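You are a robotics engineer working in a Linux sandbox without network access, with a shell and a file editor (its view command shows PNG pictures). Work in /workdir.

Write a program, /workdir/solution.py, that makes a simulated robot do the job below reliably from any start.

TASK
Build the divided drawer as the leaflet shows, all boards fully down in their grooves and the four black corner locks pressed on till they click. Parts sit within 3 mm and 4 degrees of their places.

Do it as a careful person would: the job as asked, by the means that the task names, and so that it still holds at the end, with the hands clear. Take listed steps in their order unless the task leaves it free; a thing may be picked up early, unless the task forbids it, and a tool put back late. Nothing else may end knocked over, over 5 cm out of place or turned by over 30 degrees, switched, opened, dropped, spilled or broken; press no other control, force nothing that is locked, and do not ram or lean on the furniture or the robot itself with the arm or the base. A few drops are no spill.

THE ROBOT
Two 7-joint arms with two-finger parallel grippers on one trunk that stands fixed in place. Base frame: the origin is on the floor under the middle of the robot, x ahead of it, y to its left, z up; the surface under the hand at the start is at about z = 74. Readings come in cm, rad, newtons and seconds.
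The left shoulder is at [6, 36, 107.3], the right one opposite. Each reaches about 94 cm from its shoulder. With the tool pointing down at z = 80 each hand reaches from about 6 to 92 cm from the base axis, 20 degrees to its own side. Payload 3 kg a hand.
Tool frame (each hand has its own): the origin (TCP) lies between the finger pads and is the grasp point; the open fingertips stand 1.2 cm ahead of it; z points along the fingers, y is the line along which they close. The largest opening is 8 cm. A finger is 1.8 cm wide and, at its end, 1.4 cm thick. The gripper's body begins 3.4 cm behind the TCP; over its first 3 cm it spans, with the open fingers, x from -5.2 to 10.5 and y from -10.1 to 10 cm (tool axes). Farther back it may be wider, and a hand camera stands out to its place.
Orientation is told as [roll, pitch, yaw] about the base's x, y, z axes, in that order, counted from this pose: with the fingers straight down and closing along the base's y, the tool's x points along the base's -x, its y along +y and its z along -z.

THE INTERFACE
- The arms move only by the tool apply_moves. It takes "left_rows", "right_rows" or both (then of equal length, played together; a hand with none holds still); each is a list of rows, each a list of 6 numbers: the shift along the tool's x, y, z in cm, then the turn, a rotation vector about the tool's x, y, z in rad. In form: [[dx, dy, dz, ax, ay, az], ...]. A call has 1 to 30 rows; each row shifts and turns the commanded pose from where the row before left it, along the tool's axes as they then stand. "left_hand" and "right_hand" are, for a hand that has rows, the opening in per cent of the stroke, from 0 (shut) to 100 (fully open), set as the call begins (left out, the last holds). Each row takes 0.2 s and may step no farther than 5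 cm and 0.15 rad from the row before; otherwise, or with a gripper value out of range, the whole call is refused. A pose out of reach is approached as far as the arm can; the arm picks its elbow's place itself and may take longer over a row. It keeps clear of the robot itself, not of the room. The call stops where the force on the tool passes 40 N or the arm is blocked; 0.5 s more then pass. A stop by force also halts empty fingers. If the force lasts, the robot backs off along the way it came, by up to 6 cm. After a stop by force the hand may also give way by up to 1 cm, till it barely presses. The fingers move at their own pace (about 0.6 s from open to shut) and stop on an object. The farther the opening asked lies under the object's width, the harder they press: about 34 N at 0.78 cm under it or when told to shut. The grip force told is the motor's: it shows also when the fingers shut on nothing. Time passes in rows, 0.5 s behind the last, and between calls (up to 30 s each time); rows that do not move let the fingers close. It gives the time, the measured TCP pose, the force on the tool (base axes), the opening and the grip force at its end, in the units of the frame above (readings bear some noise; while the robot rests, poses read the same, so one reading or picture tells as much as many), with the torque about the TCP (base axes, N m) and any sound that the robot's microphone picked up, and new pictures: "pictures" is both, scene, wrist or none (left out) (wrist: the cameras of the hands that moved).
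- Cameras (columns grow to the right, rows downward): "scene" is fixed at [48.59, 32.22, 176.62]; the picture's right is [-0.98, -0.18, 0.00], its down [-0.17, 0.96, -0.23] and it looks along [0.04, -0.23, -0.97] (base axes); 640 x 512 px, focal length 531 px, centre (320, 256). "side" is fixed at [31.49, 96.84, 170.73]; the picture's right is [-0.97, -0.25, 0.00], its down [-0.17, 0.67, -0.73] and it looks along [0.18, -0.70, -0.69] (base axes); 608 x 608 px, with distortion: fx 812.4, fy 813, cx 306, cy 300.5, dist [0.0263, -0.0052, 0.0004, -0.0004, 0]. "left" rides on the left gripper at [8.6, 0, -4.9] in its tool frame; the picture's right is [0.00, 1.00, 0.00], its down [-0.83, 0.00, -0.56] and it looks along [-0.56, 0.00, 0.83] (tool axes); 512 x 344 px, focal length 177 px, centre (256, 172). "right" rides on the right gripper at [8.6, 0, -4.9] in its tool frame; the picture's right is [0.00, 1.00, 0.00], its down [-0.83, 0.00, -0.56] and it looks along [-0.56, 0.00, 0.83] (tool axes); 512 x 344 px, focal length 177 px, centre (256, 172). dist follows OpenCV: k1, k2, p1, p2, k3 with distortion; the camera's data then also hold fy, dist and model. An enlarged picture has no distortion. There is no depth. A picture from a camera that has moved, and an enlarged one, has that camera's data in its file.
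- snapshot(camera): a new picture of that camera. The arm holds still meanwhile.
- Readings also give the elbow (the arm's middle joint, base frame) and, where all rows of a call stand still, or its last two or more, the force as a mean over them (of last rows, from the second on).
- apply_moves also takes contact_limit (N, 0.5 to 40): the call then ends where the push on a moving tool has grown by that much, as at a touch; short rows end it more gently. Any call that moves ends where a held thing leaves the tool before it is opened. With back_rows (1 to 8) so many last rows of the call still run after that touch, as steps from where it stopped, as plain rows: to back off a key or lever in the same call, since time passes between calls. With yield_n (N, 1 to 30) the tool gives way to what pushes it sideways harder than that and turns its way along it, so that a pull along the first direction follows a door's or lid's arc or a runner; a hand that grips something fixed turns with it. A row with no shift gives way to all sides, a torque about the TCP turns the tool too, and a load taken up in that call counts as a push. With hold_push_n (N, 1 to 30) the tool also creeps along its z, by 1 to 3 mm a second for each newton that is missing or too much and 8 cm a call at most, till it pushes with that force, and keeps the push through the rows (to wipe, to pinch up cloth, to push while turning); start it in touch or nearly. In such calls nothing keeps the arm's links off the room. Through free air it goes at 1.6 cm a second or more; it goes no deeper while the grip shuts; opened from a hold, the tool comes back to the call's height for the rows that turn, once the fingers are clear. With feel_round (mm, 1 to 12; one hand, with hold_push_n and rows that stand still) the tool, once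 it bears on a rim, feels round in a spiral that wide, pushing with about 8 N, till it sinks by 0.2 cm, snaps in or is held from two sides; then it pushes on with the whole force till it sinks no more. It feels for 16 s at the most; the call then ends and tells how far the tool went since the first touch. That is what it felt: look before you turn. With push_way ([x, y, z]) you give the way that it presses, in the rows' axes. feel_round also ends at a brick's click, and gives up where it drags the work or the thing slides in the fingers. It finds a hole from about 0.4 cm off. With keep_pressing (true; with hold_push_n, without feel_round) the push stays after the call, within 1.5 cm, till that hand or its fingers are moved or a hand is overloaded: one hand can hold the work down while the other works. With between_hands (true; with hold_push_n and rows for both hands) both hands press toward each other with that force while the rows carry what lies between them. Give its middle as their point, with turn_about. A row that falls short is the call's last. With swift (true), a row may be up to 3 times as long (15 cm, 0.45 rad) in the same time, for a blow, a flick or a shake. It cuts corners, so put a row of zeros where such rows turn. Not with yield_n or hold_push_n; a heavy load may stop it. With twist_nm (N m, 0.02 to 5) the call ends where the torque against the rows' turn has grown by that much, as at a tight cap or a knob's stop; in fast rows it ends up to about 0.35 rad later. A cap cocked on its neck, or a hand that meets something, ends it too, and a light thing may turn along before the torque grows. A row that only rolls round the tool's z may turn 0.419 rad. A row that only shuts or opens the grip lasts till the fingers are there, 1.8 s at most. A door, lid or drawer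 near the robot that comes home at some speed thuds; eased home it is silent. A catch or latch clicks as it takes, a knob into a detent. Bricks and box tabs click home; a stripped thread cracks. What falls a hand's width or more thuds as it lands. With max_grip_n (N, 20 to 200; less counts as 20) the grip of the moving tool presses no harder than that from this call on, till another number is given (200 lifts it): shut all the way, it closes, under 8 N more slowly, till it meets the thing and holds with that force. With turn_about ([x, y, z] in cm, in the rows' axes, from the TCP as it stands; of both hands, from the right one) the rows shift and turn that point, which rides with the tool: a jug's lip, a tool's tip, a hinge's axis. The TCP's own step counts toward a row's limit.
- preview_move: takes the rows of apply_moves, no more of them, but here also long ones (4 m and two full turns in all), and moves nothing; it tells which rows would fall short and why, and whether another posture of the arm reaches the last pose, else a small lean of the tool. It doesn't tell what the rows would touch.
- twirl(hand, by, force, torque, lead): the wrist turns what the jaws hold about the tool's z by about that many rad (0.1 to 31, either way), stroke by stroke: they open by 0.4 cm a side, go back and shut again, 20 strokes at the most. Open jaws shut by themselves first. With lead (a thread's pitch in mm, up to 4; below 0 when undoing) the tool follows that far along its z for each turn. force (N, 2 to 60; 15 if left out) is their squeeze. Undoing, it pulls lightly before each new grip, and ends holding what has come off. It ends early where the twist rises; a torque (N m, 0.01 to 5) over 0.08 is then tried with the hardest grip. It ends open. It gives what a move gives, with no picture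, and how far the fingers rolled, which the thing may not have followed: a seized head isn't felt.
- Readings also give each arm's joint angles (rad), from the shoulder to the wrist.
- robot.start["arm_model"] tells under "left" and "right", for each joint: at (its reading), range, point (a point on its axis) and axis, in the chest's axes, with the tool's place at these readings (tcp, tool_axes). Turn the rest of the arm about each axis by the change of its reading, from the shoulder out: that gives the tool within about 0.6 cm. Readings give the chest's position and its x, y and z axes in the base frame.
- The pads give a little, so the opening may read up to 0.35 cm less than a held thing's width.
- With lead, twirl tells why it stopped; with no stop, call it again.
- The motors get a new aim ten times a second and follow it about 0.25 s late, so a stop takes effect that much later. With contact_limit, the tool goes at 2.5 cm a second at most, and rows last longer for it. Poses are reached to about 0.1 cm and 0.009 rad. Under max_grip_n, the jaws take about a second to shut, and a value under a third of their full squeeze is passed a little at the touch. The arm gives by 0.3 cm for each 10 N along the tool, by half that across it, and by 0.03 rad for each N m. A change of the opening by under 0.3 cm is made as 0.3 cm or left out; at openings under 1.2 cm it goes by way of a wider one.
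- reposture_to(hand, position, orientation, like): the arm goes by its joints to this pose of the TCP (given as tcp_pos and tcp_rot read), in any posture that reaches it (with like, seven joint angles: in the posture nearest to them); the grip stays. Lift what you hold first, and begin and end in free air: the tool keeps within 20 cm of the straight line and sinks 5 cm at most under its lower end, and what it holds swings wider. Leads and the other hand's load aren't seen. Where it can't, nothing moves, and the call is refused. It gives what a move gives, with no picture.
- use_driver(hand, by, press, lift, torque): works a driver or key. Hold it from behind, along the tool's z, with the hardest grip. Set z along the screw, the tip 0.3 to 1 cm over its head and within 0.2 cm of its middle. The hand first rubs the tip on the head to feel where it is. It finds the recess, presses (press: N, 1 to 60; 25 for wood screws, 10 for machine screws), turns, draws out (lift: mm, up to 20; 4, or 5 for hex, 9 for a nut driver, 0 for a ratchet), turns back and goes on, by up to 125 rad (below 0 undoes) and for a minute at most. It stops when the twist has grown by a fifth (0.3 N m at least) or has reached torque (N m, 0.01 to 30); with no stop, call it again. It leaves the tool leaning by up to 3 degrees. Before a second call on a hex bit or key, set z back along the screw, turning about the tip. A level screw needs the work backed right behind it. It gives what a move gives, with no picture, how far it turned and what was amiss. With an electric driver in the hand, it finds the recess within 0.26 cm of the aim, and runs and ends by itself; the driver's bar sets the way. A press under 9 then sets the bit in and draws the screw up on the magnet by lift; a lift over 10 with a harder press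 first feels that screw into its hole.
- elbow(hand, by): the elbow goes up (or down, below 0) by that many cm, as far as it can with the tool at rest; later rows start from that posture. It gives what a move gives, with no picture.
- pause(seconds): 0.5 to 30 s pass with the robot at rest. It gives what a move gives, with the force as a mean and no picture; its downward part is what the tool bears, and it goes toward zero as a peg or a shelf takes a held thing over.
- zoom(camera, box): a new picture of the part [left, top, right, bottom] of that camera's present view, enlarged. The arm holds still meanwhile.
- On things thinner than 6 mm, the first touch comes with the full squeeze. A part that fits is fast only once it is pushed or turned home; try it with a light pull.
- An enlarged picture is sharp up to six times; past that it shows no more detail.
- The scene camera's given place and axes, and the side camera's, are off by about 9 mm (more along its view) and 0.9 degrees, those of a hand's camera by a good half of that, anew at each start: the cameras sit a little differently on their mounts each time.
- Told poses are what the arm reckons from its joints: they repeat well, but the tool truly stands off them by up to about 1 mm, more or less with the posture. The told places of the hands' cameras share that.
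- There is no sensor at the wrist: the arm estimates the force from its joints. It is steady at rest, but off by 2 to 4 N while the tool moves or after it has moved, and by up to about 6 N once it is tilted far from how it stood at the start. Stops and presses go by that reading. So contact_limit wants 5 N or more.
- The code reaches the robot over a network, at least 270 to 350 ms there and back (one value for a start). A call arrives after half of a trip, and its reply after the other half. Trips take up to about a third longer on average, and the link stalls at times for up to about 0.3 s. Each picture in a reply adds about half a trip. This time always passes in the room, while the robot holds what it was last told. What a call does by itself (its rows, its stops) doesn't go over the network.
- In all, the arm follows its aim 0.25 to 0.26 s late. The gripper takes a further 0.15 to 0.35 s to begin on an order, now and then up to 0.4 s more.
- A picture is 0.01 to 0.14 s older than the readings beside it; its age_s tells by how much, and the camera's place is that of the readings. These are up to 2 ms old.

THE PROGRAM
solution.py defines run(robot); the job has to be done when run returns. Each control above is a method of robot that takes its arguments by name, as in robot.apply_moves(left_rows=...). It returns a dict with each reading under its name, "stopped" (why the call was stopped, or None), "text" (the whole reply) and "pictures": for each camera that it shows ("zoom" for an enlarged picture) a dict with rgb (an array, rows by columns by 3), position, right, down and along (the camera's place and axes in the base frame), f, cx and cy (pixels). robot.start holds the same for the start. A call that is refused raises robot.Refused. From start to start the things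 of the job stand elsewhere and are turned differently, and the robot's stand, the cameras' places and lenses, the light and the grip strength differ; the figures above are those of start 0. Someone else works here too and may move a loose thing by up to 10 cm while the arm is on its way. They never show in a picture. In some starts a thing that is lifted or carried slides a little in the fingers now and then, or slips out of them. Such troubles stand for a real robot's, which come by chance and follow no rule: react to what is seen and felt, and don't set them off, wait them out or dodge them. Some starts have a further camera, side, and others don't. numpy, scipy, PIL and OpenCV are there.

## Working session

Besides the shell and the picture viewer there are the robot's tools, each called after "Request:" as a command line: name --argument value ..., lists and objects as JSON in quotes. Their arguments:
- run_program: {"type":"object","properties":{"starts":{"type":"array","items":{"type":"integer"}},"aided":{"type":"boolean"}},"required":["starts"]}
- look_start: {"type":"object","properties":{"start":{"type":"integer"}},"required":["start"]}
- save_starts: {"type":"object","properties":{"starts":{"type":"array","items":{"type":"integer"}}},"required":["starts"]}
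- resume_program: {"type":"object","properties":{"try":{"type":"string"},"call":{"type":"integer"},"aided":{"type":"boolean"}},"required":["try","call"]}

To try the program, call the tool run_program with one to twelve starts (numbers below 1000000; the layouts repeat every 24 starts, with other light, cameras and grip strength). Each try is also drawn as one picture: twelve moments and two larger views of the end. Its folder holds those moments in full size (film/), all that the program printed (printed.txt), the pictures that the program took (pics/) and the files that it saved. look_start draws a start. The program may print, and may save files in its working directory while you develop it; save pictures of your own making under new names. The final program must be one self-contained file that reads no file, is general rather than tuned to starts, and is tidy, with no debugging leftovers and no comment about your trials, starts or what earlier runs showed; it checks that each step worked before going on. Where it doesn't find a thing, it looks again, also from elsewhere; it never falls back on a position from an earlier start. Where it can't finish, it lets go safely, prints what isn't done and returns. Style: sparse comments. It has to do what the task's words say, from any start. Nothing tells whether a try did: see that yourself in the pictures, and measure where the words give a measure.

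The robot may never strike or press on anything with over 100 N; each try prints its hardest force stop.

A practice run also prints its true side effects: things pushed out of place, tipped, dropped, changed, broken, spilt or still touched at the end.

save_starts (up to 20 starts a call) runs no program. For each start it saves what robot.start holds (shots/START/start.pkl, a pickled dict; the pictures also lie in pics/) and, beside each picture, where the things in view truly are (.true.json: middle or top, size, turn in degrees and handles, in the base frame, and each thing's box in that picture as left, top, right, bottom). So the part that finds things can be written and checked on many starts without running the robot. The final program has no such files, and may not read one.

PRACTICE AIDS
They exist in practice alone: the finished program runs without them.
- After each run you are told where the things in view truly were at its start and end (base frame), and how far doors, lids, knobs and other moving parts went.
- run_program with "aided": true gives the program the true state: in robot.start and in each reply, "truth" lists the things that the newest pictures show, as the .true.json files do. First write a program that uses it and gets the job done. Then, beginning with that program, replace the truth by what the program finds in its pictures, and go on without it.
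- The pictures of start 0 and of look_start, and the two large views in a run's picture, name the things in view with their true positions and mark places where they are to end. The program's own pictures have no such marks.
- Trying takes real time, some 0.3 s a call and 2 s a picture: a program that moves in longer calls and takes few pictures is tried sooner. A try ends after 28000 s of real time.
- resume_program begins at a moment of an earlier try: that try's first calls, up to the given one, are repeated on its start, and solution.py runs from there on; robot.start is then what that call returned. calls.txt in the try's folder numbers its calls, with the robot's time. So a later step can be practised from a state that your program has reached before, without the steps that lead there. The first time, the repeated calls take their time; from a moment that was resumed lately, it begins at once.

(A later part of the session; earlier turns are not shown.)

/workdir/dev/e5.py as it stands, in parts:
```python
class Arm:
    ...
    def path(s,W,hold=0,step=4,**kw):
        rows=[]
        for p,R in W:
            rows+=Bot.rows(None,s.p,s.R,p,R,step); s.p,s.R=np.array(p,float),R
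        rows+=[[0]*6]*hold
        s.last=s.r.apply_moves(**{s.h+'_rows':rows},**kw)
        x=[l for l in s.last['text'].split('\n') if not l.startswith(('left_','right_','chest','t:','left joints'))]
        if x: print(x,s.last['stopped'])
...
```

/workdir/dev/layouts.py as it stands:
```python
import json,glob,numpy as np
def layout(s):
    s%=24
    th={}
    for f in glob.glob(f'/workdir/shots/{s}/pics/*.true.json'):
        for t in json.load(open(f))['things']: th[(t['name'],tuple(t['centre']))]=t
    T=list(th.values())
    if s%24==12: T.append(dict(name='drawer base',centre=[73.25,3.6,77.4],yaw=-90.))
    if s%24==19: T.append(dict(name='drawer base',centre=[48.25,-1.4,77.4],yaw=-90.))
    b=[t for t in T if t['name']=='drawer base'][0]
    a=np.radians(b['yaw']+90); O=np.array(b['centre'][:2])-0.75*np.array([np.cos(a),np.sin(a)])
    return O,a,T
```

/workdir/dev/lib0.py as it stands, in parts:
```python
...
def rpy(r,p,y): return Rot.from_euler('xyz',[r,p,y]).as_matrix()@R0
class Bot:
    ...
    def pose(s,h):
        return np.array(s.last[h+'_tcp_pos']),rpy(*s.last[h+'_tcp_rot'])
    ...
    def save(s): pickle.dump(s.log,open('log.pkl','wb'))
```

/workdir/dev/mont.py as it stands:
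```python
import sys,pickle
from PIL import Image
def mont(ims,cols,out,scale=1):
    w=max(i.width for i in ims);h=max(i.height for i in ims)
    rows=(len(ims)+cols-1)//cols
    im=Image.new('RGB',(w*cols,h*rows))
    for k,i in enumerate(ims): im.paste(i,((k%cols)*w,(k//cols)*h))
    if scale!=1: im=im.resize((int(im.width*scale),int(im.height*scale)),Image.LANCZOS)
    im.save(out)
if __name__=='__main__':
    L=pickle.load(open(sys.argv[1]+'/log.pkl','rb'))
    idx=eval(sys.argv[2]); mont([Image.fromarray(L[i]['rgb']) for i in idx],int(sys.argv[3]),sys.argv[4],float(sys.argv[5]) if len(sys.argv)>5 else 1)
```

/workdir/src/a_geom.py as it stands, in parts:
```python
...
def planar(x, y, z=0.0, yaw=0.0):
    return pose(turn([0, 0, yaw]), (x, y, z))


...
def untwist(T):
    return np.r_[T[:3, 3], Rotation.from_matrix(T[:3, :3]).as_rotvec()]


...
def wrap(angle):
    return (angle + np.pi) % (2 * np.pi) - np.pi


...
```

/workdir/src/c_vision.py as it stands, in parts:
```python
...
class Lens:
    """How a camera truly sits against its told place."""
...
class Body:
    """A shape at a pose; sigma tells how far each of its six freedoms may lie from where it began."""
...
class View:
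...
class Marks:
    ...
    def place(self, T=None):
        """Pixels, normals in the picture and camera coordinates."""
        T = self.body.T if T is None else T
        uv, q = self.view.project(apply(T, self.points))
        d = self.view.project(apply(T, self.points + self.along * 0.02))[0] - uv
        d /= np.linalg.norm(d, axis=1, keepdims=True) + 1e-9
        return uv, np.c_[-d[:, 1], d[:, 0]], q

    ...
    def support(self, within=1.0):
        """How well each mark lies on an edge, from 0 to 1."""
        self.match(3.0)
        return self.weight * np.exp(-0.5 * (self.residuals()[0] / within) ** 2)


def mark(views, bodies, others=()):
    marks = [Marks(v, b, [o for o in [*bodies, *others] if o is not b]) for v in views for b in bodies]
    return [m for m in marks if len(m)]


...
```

```bash
cd /workdir; python3 - <<'E'
import pickle,numpy as np,sys
sys.path.insert(0,'dev')
from lib0 import rpy
for s in (0,2,8):
    L=pickle.load(open(f'runs/011_start{s}/log.pkl','rb'))
    print(s,[(i,p['cam'],p['tag']) for i,p in enumerate(L)])
    for p in L:
        if p['tag']=='cal':
            h=p['cam']; r=p['read']; R=rpy(*r[h+'_tcp_rot']); t=np.array(r[h+'_tcp_pos'])
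            C=np.array([p['right'],p['down'],p['along']]).T
            print(h,np.round(R.T@(np.array(p['position'])-t),3),np.round((R.T@C).T.ravel(),4),p.get('age_s'))
print(L[1].keys()); print(L[0]['truth'][:3])
E
python3 dev/mont.py runs/011_start0 "[1,2,3,4,8,12,13,14,15,19]" 3 pics/a.png
```

```text
0 [(0, 'scene', 'park'), (1, 'left', 'cal'), (2, 'left', 'cal'), (3, 'left', 'cal'), (4, 'left', 'cal'), (5, 'left', 'det'), (6, 'left', 'det'), (7, 'left', 'det'), (8, 'left', 'cal'), (9, 'left', 'det'), (10, 'left', 'det'), (11, 'left', 'det'), (12, 'right', 'cal'), (13, 'right', 'cal'), (14, 'right', 'cal'), (15, 'right', 'cal'), (16, 'right', 'det'), (17, 'right', 'det'), (18, 'right', 'det'), (19, 'right', 'cal'), (20, 'right', 'det'), (21, 'right', 'det'), (22, 'right', 'det')]
left [ 8.635  0.046 -4.934] [-5.000e-04  1.000e+00  6.000e-04 -8.264e-01 -1.000e-04 -5.631e-01
 -5.631e-01 -8.000e-04  8.264e-01] 0.049
left [ 8.66  -0.028 -4.91 ] [-3.000e-04  1.000e+00 -0.000e+00 -8.266e-01 -2.000e-04 -5.629e-01
 -5.629e-01 -1.000e-04  8.266e-01] 0.021
left [ 8.599 -0.047 -4.908] [-6.000e-04  1.000e+00 -3.000e-04 -8.273e-01 -7.000e-04 -5.619e-01
 -5.618e-01 -2.000e-04  8.272e-01] 0.036
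left [ 8.631  0.076 -4.907] [-1.000e-04  1.000e+00  2.000e-04 -8.264e-01 -0.000e+00 -5.630e-01
 -5.630e-01 -2.000e-04  8.264e-01] 0.038
left [ 8.624  0.107 -4.917] [-9.000e-04  1.000e+00  8.000e-04 -8.265e-01 -2.000e-04 -5.629e-01
 -5.629e-01 -1.100e-03  8.265e-01] 0.048
right [ 8.586 -0.014 -4.89 ] [ 5.000e-04  1.000e+00  7.000e-04 -8.264e-01  7.000e-04 -5.630e-01
 -5.630e-01 -3.000e-04  8.264e-01] 0.03
right [ 8.60e+00  2.00e-03 -4.92e+00] [-1.000e-03  1.000e+00  9.000e-04 -8.267e-01 -3.000e-04 -5.626e-01
 -5.626e-01 -1.300e-03  8.267e-01] 0.046
right [ 8.635  0.017 -4.893] [ 4.000e-04  1.000e+00 -8.000e-04 -8.267e-01 -1.000e-04 -5.626e-01
 -5.626e-01  9.000e-04  8.267e-01] 0.027
right [ 8.602e+00 -3.000e-03 -4.880e+00] [-1.000e-03  1.000e+00 -4.000e-04 -8.259e-01 -1.000e-03 -5.638e-01
 -5.638e-01 -2.000e-04  8.259e-01] 0.046
right [ 8.595 -0.026 -4.892] [-3.000e-04  1.000e+00  1.000e-03 -8.268e-01  3.000e-04 -5.624e-01
 -5.624e-01 -1.000e-03  8.268e-01] 0.049
2 [(0, 'scene', 'park'), (1, 'left', 'cal'), (2, 'left', 'cal'), (3, 'left', 'cal'), (4, 'left', 'cal'), (5, 'left', 'det'), (6, 'left', 'det'), (7, 'left', 'det'), (8, 'left', 'cal'), (9, 'left', 'det'), (10, 'left', 'det'), (11, 'left', 'det'), (12, 'right', 'cal'), (13, 'right', 'cal'), (14, 'right', 'cal'), (15, 'right', 'cal'), (16, 'right', 'det'), (17, 'right', 'det'), (18, 'right', 'det'), (19, 'right', 'cal'), (20, 'right', 'det'), (21, 'right', 'det'), (22, 'right', 'det')]
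left [ 8.51  -0.027 -4.9  ] [ 2.100e-03  1.000e+00  1.400e-03 -8.269e-01  2.600e-03 -5.622e-01
 -5.622e-01  1.000e-04  8.269e-01] 0.029
left [ 8.57   0.046 -4.937] [ 3.000e-03  1.000e+00 -4.000e-04 -8.262e-01  2.300e-03 -5.633e-01
 -5.633e-01  2.100e-03  8.262e-01] 0.03
left [ 8.645  0.019 -4.935] [ 2.400e-03  1.000e+00  4.000e-04 -8.266e-01  2.300e-03 -5.627e-01
 -5.628e-01  1.000e-03  8.267e-01] 0.021
left [ 8.564e+00 -1.000e-03 -4.920e+00] [ 2.000e-04  1.000e+00  2.000e-04 -8.270e-01  3.000e-04 -5.623e-01
 -5.623e-01 -0.000e+00  8.269e-01] 0.047
left [ 8.577 -0.04  -4.94 ] [ 1.500e-03  1.000e+00  9.000e-04 -8.269e-01  1.700e-03 -5.624e-01
 -5.624e-01  1.000e-04  8.269e-01] 0.025
right [ 8.635  0.033 -4.909] [ 1.700e-03  1.000e+00  1.400e-03 -8.269e-01  2.300e-03 -5.625e-01
 -5.625e-01 -3.000e-04  8.269e-01] 0.043
right [ 8.55  0.04 -4.9 ] [ 1.000e-03  1.000e+00  4.000e-04 -8.279e-01  1.100e-03 -5.609e-01
 -5.609e-01  3.000e-04  8.279e-01] 0.034
right [ 8.592e+00  5.000e-03 -4.911e+00] [ 1.700e-03  1.000e+00 -7.000e-04 -8.271e-01  1.000e-03 -5.621e-01
 -5.621e-01  1.500e-03  8.270e-01] 0.049
right [ 8.604e+00 -3.000e-03 -4.899e+00] [ 9.000e-04  1.000e+00  8.000e-04 -8.278e-01  1.200e-03 -5.610e-01
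 -5.610e-01 -3.000e-04  8.278e-01] 0.05
right [ 8.642 -0.01  -4.898] [ 1.300e-03  1.000e+00  1.100e-03 -8.268e-01  1.700e-03 -5.624e-01
 -5.624e-01 -2.000e-04  8.268e-01] 0.028
8 [(0, 'scene', 'park'), (1, 'left', 'cal'), (2, 'left', 'cal'), (3, 'left', 'cal'), (4, 'left', 'cal'), (5, 'left', 'det'), (6, 'left', 'det'), (7, 'left', 'det'), (8, 'left', 'cal'), (9, 'left', 'det'), (10, 'left', 'det'), (11, 'left', 'det'), (12, 'right', 'cal'), (13, 'right', 'cal'), (14, 'right', 'cal'), (15, 'right', 'cal'), (16, 'right', 'det'), (17, 'right', 'det'), (18, 'right', 'det'), (19, 'right', 'cal'), (20, 'right', 'det'), (21, 'right', 'det'), (22, 'right', 'det')]
left [ 8.655e+00  7.000e-03 -4.930e+00] [-0.002   1.     -0.0015 -0.827  -0.0025 -0.5622 -0.5622 -0.      0.8269] 0.022
left [ 8.645 -0.063 -4.927] [-1.700e-03  1.000e+00 -2.000e-04 -8.272e-01 -1.500e-03 -5.618e-01
 -5.618e-01 -8.000e-04  8.272e-01] 0.02
left [ 8.578 -0.056 -4.918] [-2.000e-03  1.000e+00 -7.000e-04 -8.274e-01 -2.100e-03 -5.614e-01
 -5.615e-01 -5.000e-04  8.275e-01] 0.026
left [ 8.642  0.026 -4.881] [-6.0000e-04  1.0001e+00 -1.0000e-03 -8.2630e-01 -1.0000e-03 -5.6330e-01
 -5.6330e-01  5.0000e-04  8.2630e-01] 0.046
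left [ 8.662  0.046 -4.889] [-1.5000e-03  1.0001e+00  1.0000e-04 -8.2670e-01 -1.1000e-03 -5.6260e-01
 -5.6270e-01 -9.0000e-04  8.2670e-01] 0.03
right [ 8.604e+00 -7.000e-03 -4.918e+00] [-1.500e-03  1.000e+00 -8.000e-04 -8.271e-01 -1.500e-03 -5.619e-01
 -5.619e-01 -2.000e-04  8.271e-01] 0.04
right [ 8.613  0.009 -4.904] [-0.0026  1.      0.0018 -0.8268 -0.0012 -0.5624 -0.5625 -0.0029  0.8268] 0.042
right [ 8.619e+00 -4.000e-03 -4.902e+00] [-2.300e-03  1.000e+00  1.000e-04 -8.272e-01 -1.900e-03 -5.620e-01
 -5.619e-01 -1.300e-03  8.272e-01] 0.028
right [ 8.575e+00  2.000e-03 -4.896e+00] [-0.0017  0.9999 -0.0012 -0.8265 -0.0021 -0.563  -0.563   0.      0.8264] 0.034
right [ 8.569e+00  3.000e-03 -4.900e+00] [-2.600e-03  1.000e+00 -1.800e-03 -8.267e-01 -3.300e-03 -5.626e-01
 -5.626e-01  1.000e-04  8.267e-01] 0.046
dict_keys(['position', 'right', 'down', 'along', 'f', 'cx', 'cy', 'age_s', 'rgb', 'cam', 'tag', 'truth', 'read'])
[{'name': 'drawer front', 'centre': [35.7, 29.9, 77.6], 'size': [31.2, 3.7, 6.2], 'yaw': -136.0, 'tilt': 0, 'foot_top_z': [74.5, 80.7]}, {'name': 'drawer back', 'centre': [39.6, 25.9, 77.2], 'size': [27.0, 1.2, 5.4], 'yaw': -136.0, 'tilt': 0, 'foot_top_z': [74.5, 79.9]}, {'name': 'long divider', 'centre': [42.2, 23.2, 76.8], 'size': [27.0, 0.6, 4.6], 'yaw': 44.0, 'tilt': 0, 'foot_top_z': [74.5, 79.1]}]
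```

View /workdir/pics/a.png

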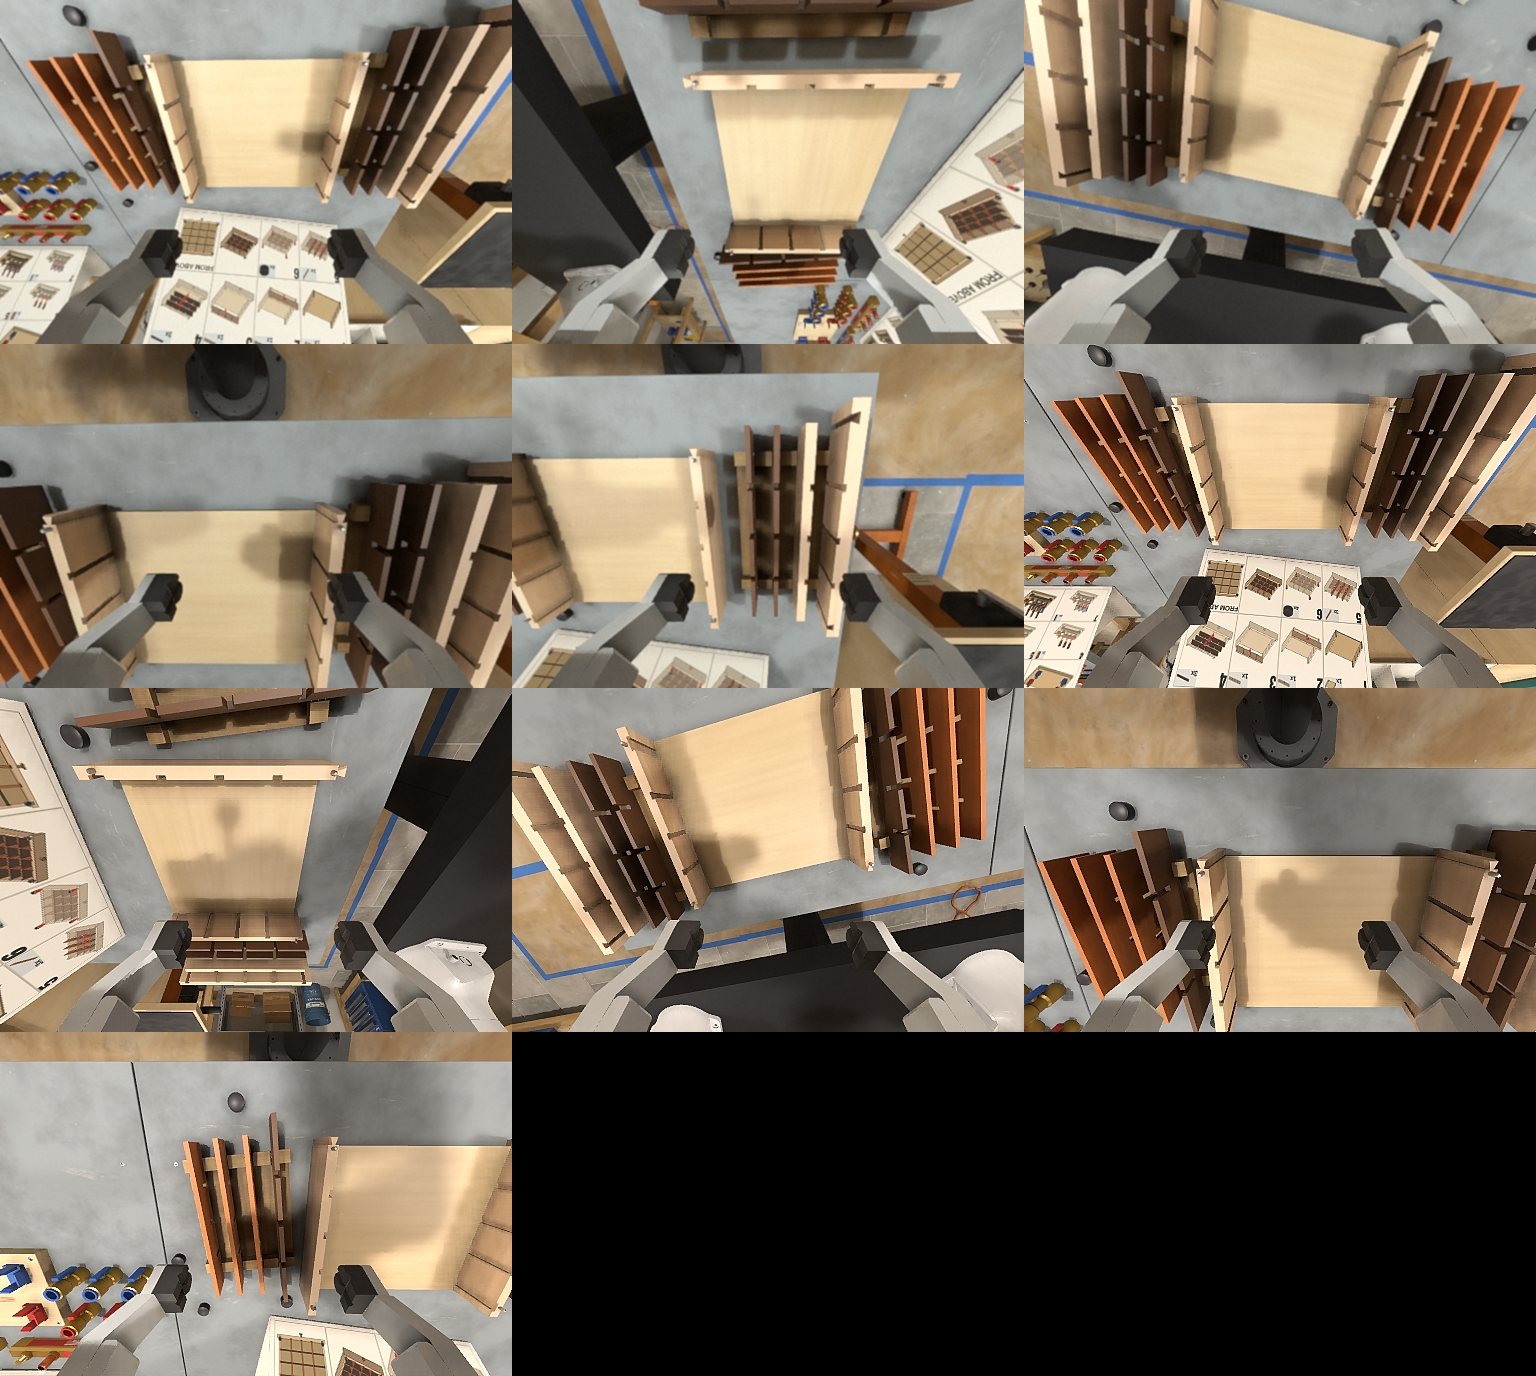

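```bash
cd /workdir; cat > dev/build.sh <<'E'
#!/bin/bash
cd /workdir; cat src/*.py > dev/sol.py; cat src/*.py ${1:+dev/$1} > solution.py; python3 -m py_compile solution.py && wc -l solution.py
E
chmod +x dev/build.sh
cat > dev/vt.py <<'E'
import sys,glob,pickle,time
sys.path.insert(0,'/workdir/dev')
for f in sorted(glob.glob('/workdir/src/*.py')): exec(compile(open(f).read(),f,'exec'))
from layouts import layout
from mont import mont
from PIL import Image
np.set_printoptions(precision=3,suppress=True,linewidth=170)
def draw(view,bodies,others=(),k=2,found=False):
    im=cv2.resize(view.rgb,None,fx=k,fy=k,interpolation=cv2.INTER_CUBIC)
    for m in mark([view],bodies,others):
        uv=m.place()[0]; s=m.support(max(0.8,view.f/600))
        for p,w in zip(uv,s):
            cv2.circle(im,(int(round((p[0]+.5)*k*16-8)),int(round((p[1]+.5)*k*16-8))),int(16*1.2),(0,255,0) if w>.4 else (255,0,0),-1,cv2.LINE_AA,4)
    return Image.fromarray(im)
def true_world(s):
    O,a,T=layout(s); out={'base':planar(*O,74,a)}; b=[]
    for t in T:
        k={'drawer front':FRONT,'drawer back':BACK,'long divider':LONG,'short divider':SHORT}.get(t['name'])
        if k:
            y=np.radians(t['yaw']); y=y if abs(wrap(y-a))<1.5 else y+np.pi
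            P=planar(*t['centre'][:2],74.5,y)
            if k is FRONT: P=P@planar(0,-0.95)
            b.append((k,P))
    return out['base'],b,T
E
cat > dev/t1.py <<'E'
exec(open('/workdir/dev/vt.py').read())
from lib0 import rpy
MOUNT=pose(np.array([[0,1,0],[-np.cos(.5975),0,-np.sin(.5975)],[-np.sin(.5975),0,np.cos(.5975)]]).T,(8.6,0,-4.9))
for s in (0,2,8):
  L=pickle.load(open(f'runs/011_start{s}/log.pkl','rb'))
  B,boards,T=true_world(s)
  for h in('left','right'):
   for mode in (0,1):
    lens=Lens(.5,.015)
    V=[View(p,lens) for p in L if p['cam']==h and p['tag']=='cal']
    if mode:
        for v,p in zip(V,[p for p in L if p['cam']==h and p['tag']=='cal']):
            v.told=pose(rpy(*p['read'][h+'_tcp_rot']),p['read'][h+'_tcp_pos'])@MOUNT
    base=Body(BASE,B,[.5,.5,.05,.002,.002,.03])
    bs=[Body(k.shape,P,[.3,.3,.05,.01,.002,.02]) for k,P in boards]
    t=time.time()
    a=fit(V,[base],bs,[lens],(.9,.7,.5,.4,.3,.2))
    a=fit(V,[base]+bs,(),[lens],(.3,.2,.12,.06))
    print(s,h,mode,round(a,3),'lens',untwist(lens.T),'base',untwist(inv(B)@base.T),round(time.time()-t,1))
    if s==0 and mode==0: mont([draw(v,[base]+bs) for v in V[:4]],2,f'pics/{h}.png')
E
python3 dev/t1.py
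```

```text
0 left 0 0.592 lens [ 0.199  0.264  0.365  0.002 -0.012  0.007] base [ 0.004  0.014  0.032  0.001 -0.002  0.001] 0.3
0 left 1 0.594 lens [ 0.216  0.231  0.369  0.002 -0.012  0.005] base [ 0.017 -0.021  0.009  0.001 -0.002  0.003] 0.4
0 right 0 0.776 lens [-0.331 -0.065  0.24  -0.005 -0.006 -0.001] base [-0.041 -0.034 -0.006 -0.001  0.    -0.001] 0.4
0 right 1 0.776 lens [-0.358 -0.065  0.264 -0.006 -0.004 -0.003] base [-0.073  0.008 -0.019  0.     0.     0.001] 0.4
2 left 0 0.404 lens [-0.527  0.025 -0.449 -0.001  0.015  0.006] base [-0.003  0.002  0.016 -0.001 -0.     0.01 ] 0.4
2 left 1 0.393 lens [-0.545 -0.037 -0.388 -0.003  0.016  0.006] base [-0.056  0.06  -0.007  0.001  0.     0.006] 0.4
2 right 0 0.474 lens [-0.14  -0.147 -0.061 -0.001 -0.     0.002] base [-0.138  0.035  0.001 -0.001 -0.001 -0.004] 0.4
2 right 1 0.474 lens [-0.133 -0.111 -0.035  0.001  0.     0.001] base [-0.103  0.063 -0.006 -0.001 -0.002 -0.005] 0.4
8 left 0 0.674 lens [-0.129  0.026 -0.171  0.004 -0.009 -0.007] base [-0.011  0.095  0.01   0.001 -0.001  0.   ] 0.4
8 left 1 0.675 lens [-0.151  0.02  -0.191  0.004 -0.009 -0.007] base [ 0.026  0.057  0.013  0.001 -0.001  0.002] 0.4
8 right 0 0.531 lens [ 0.026  0.12  -0.104  0.008 -0.009  0.003] base [ 0.018  0.08  -0.002 -0.002 -0.002  0.   ] 0.4
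8 right 1 0.529 lens [ 0.034  0.145 -0.153  0.009 -0.01   0.005] base [-0.022  0.065  0.024 -0.002 -0.001  0.   ] 0.4
```

View /workdir/pics/right.png

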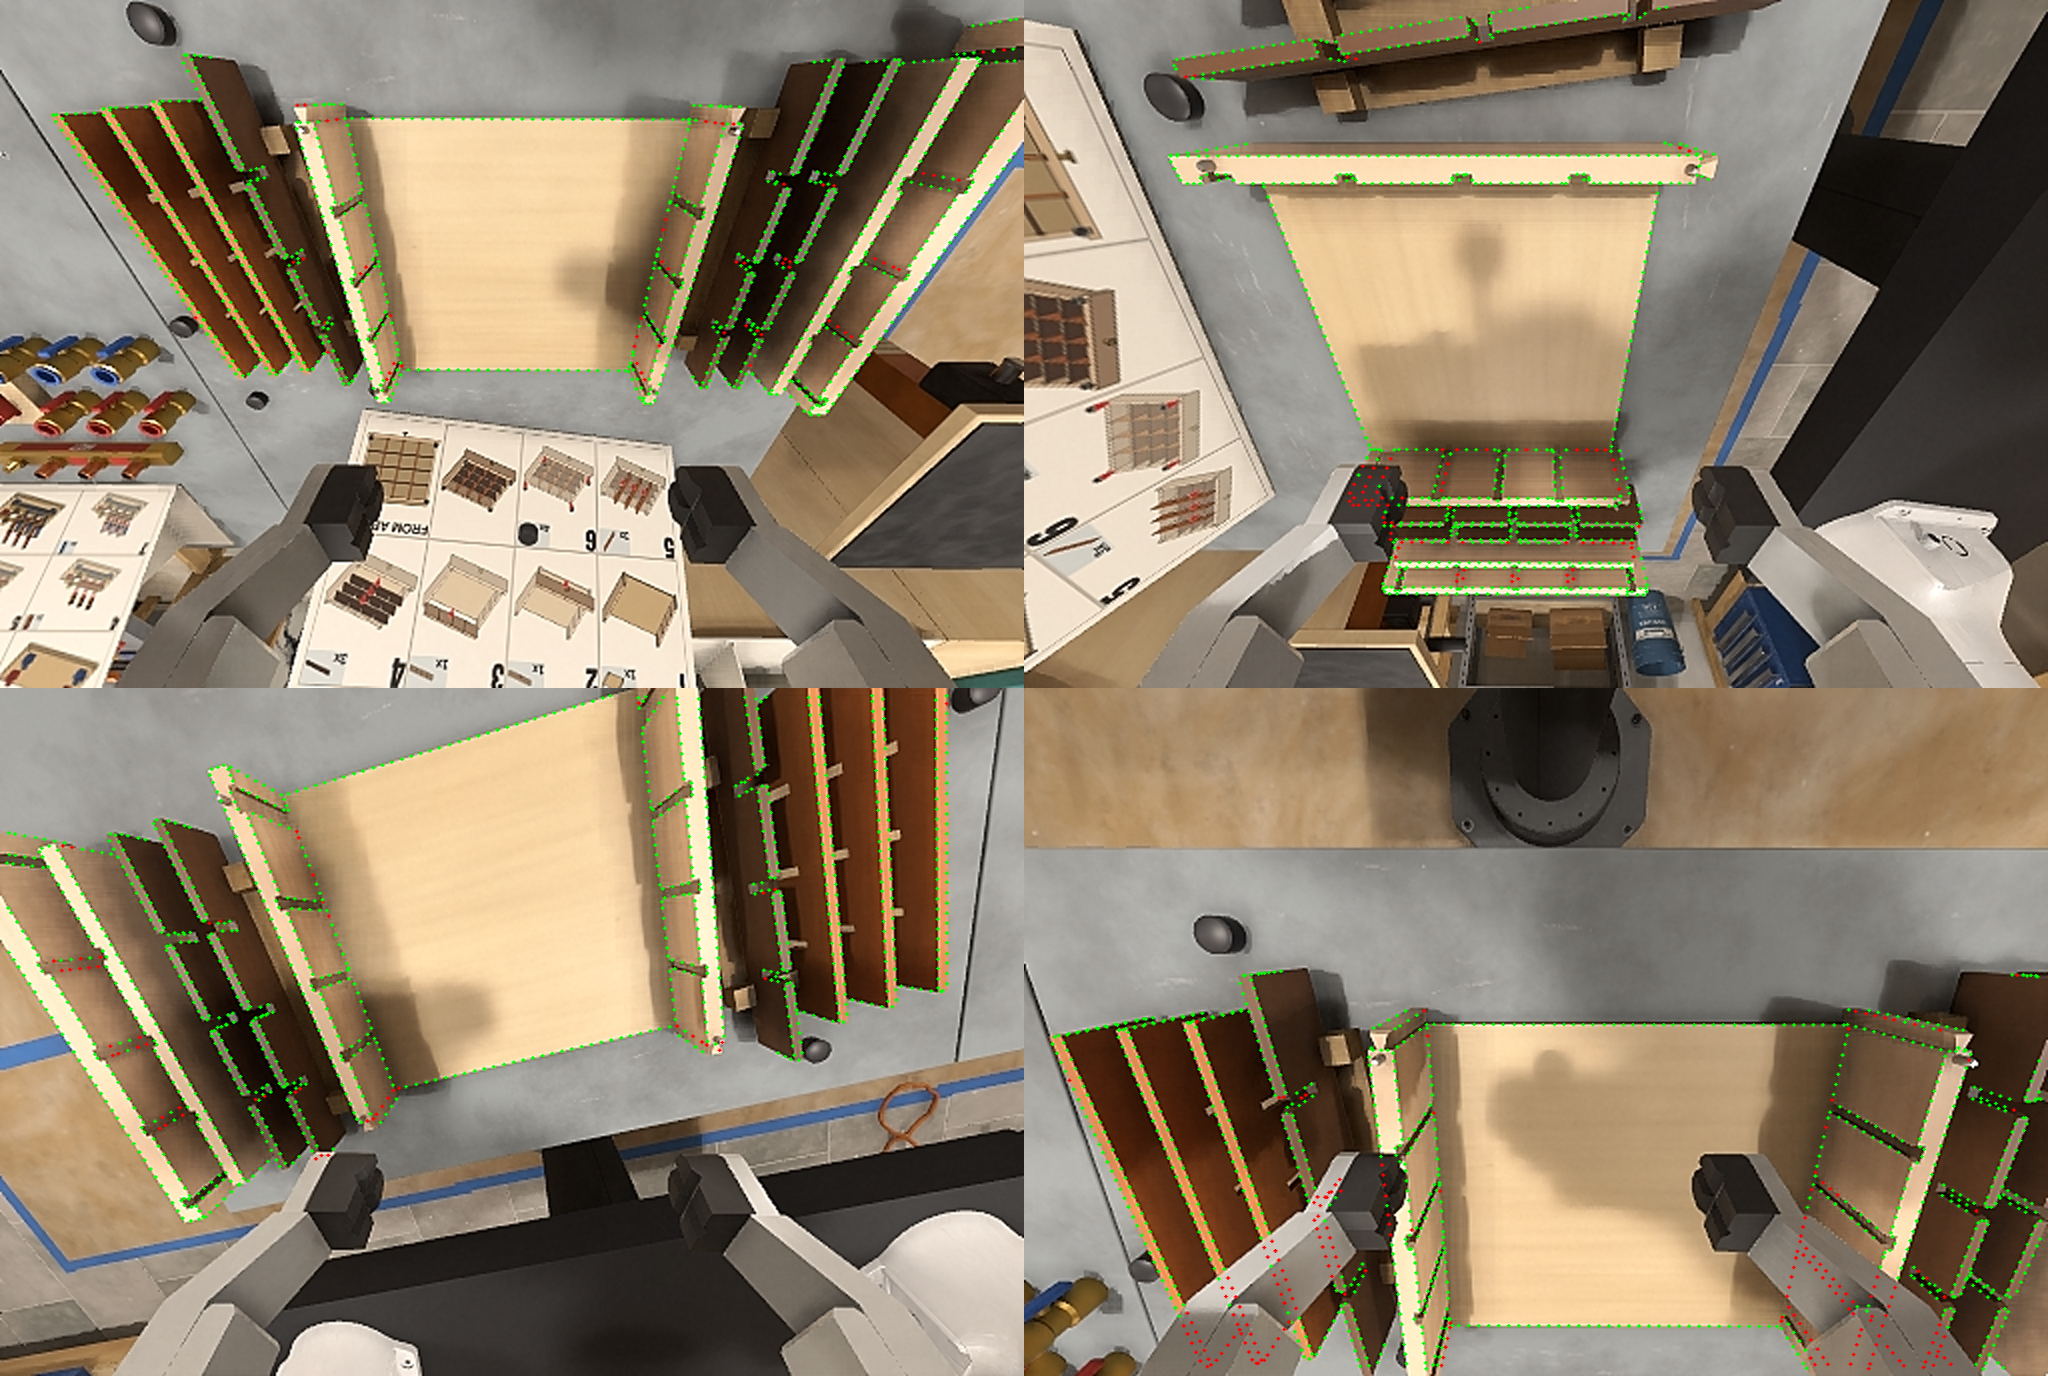

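```bash
cd /workdir; sed -i 's/if s==0 and mode==0/if s==2 and mode==0/' dev/t1.py; python3 dev/t1.py >/dev/null; python3 -c "
from PIL import Image
a=Image.open('pics/left.png');a.resize((a.width*3//4,a.height*3//4),Image.LANCZOS).save('pics/a.png')"
```

```text
(no output)
```

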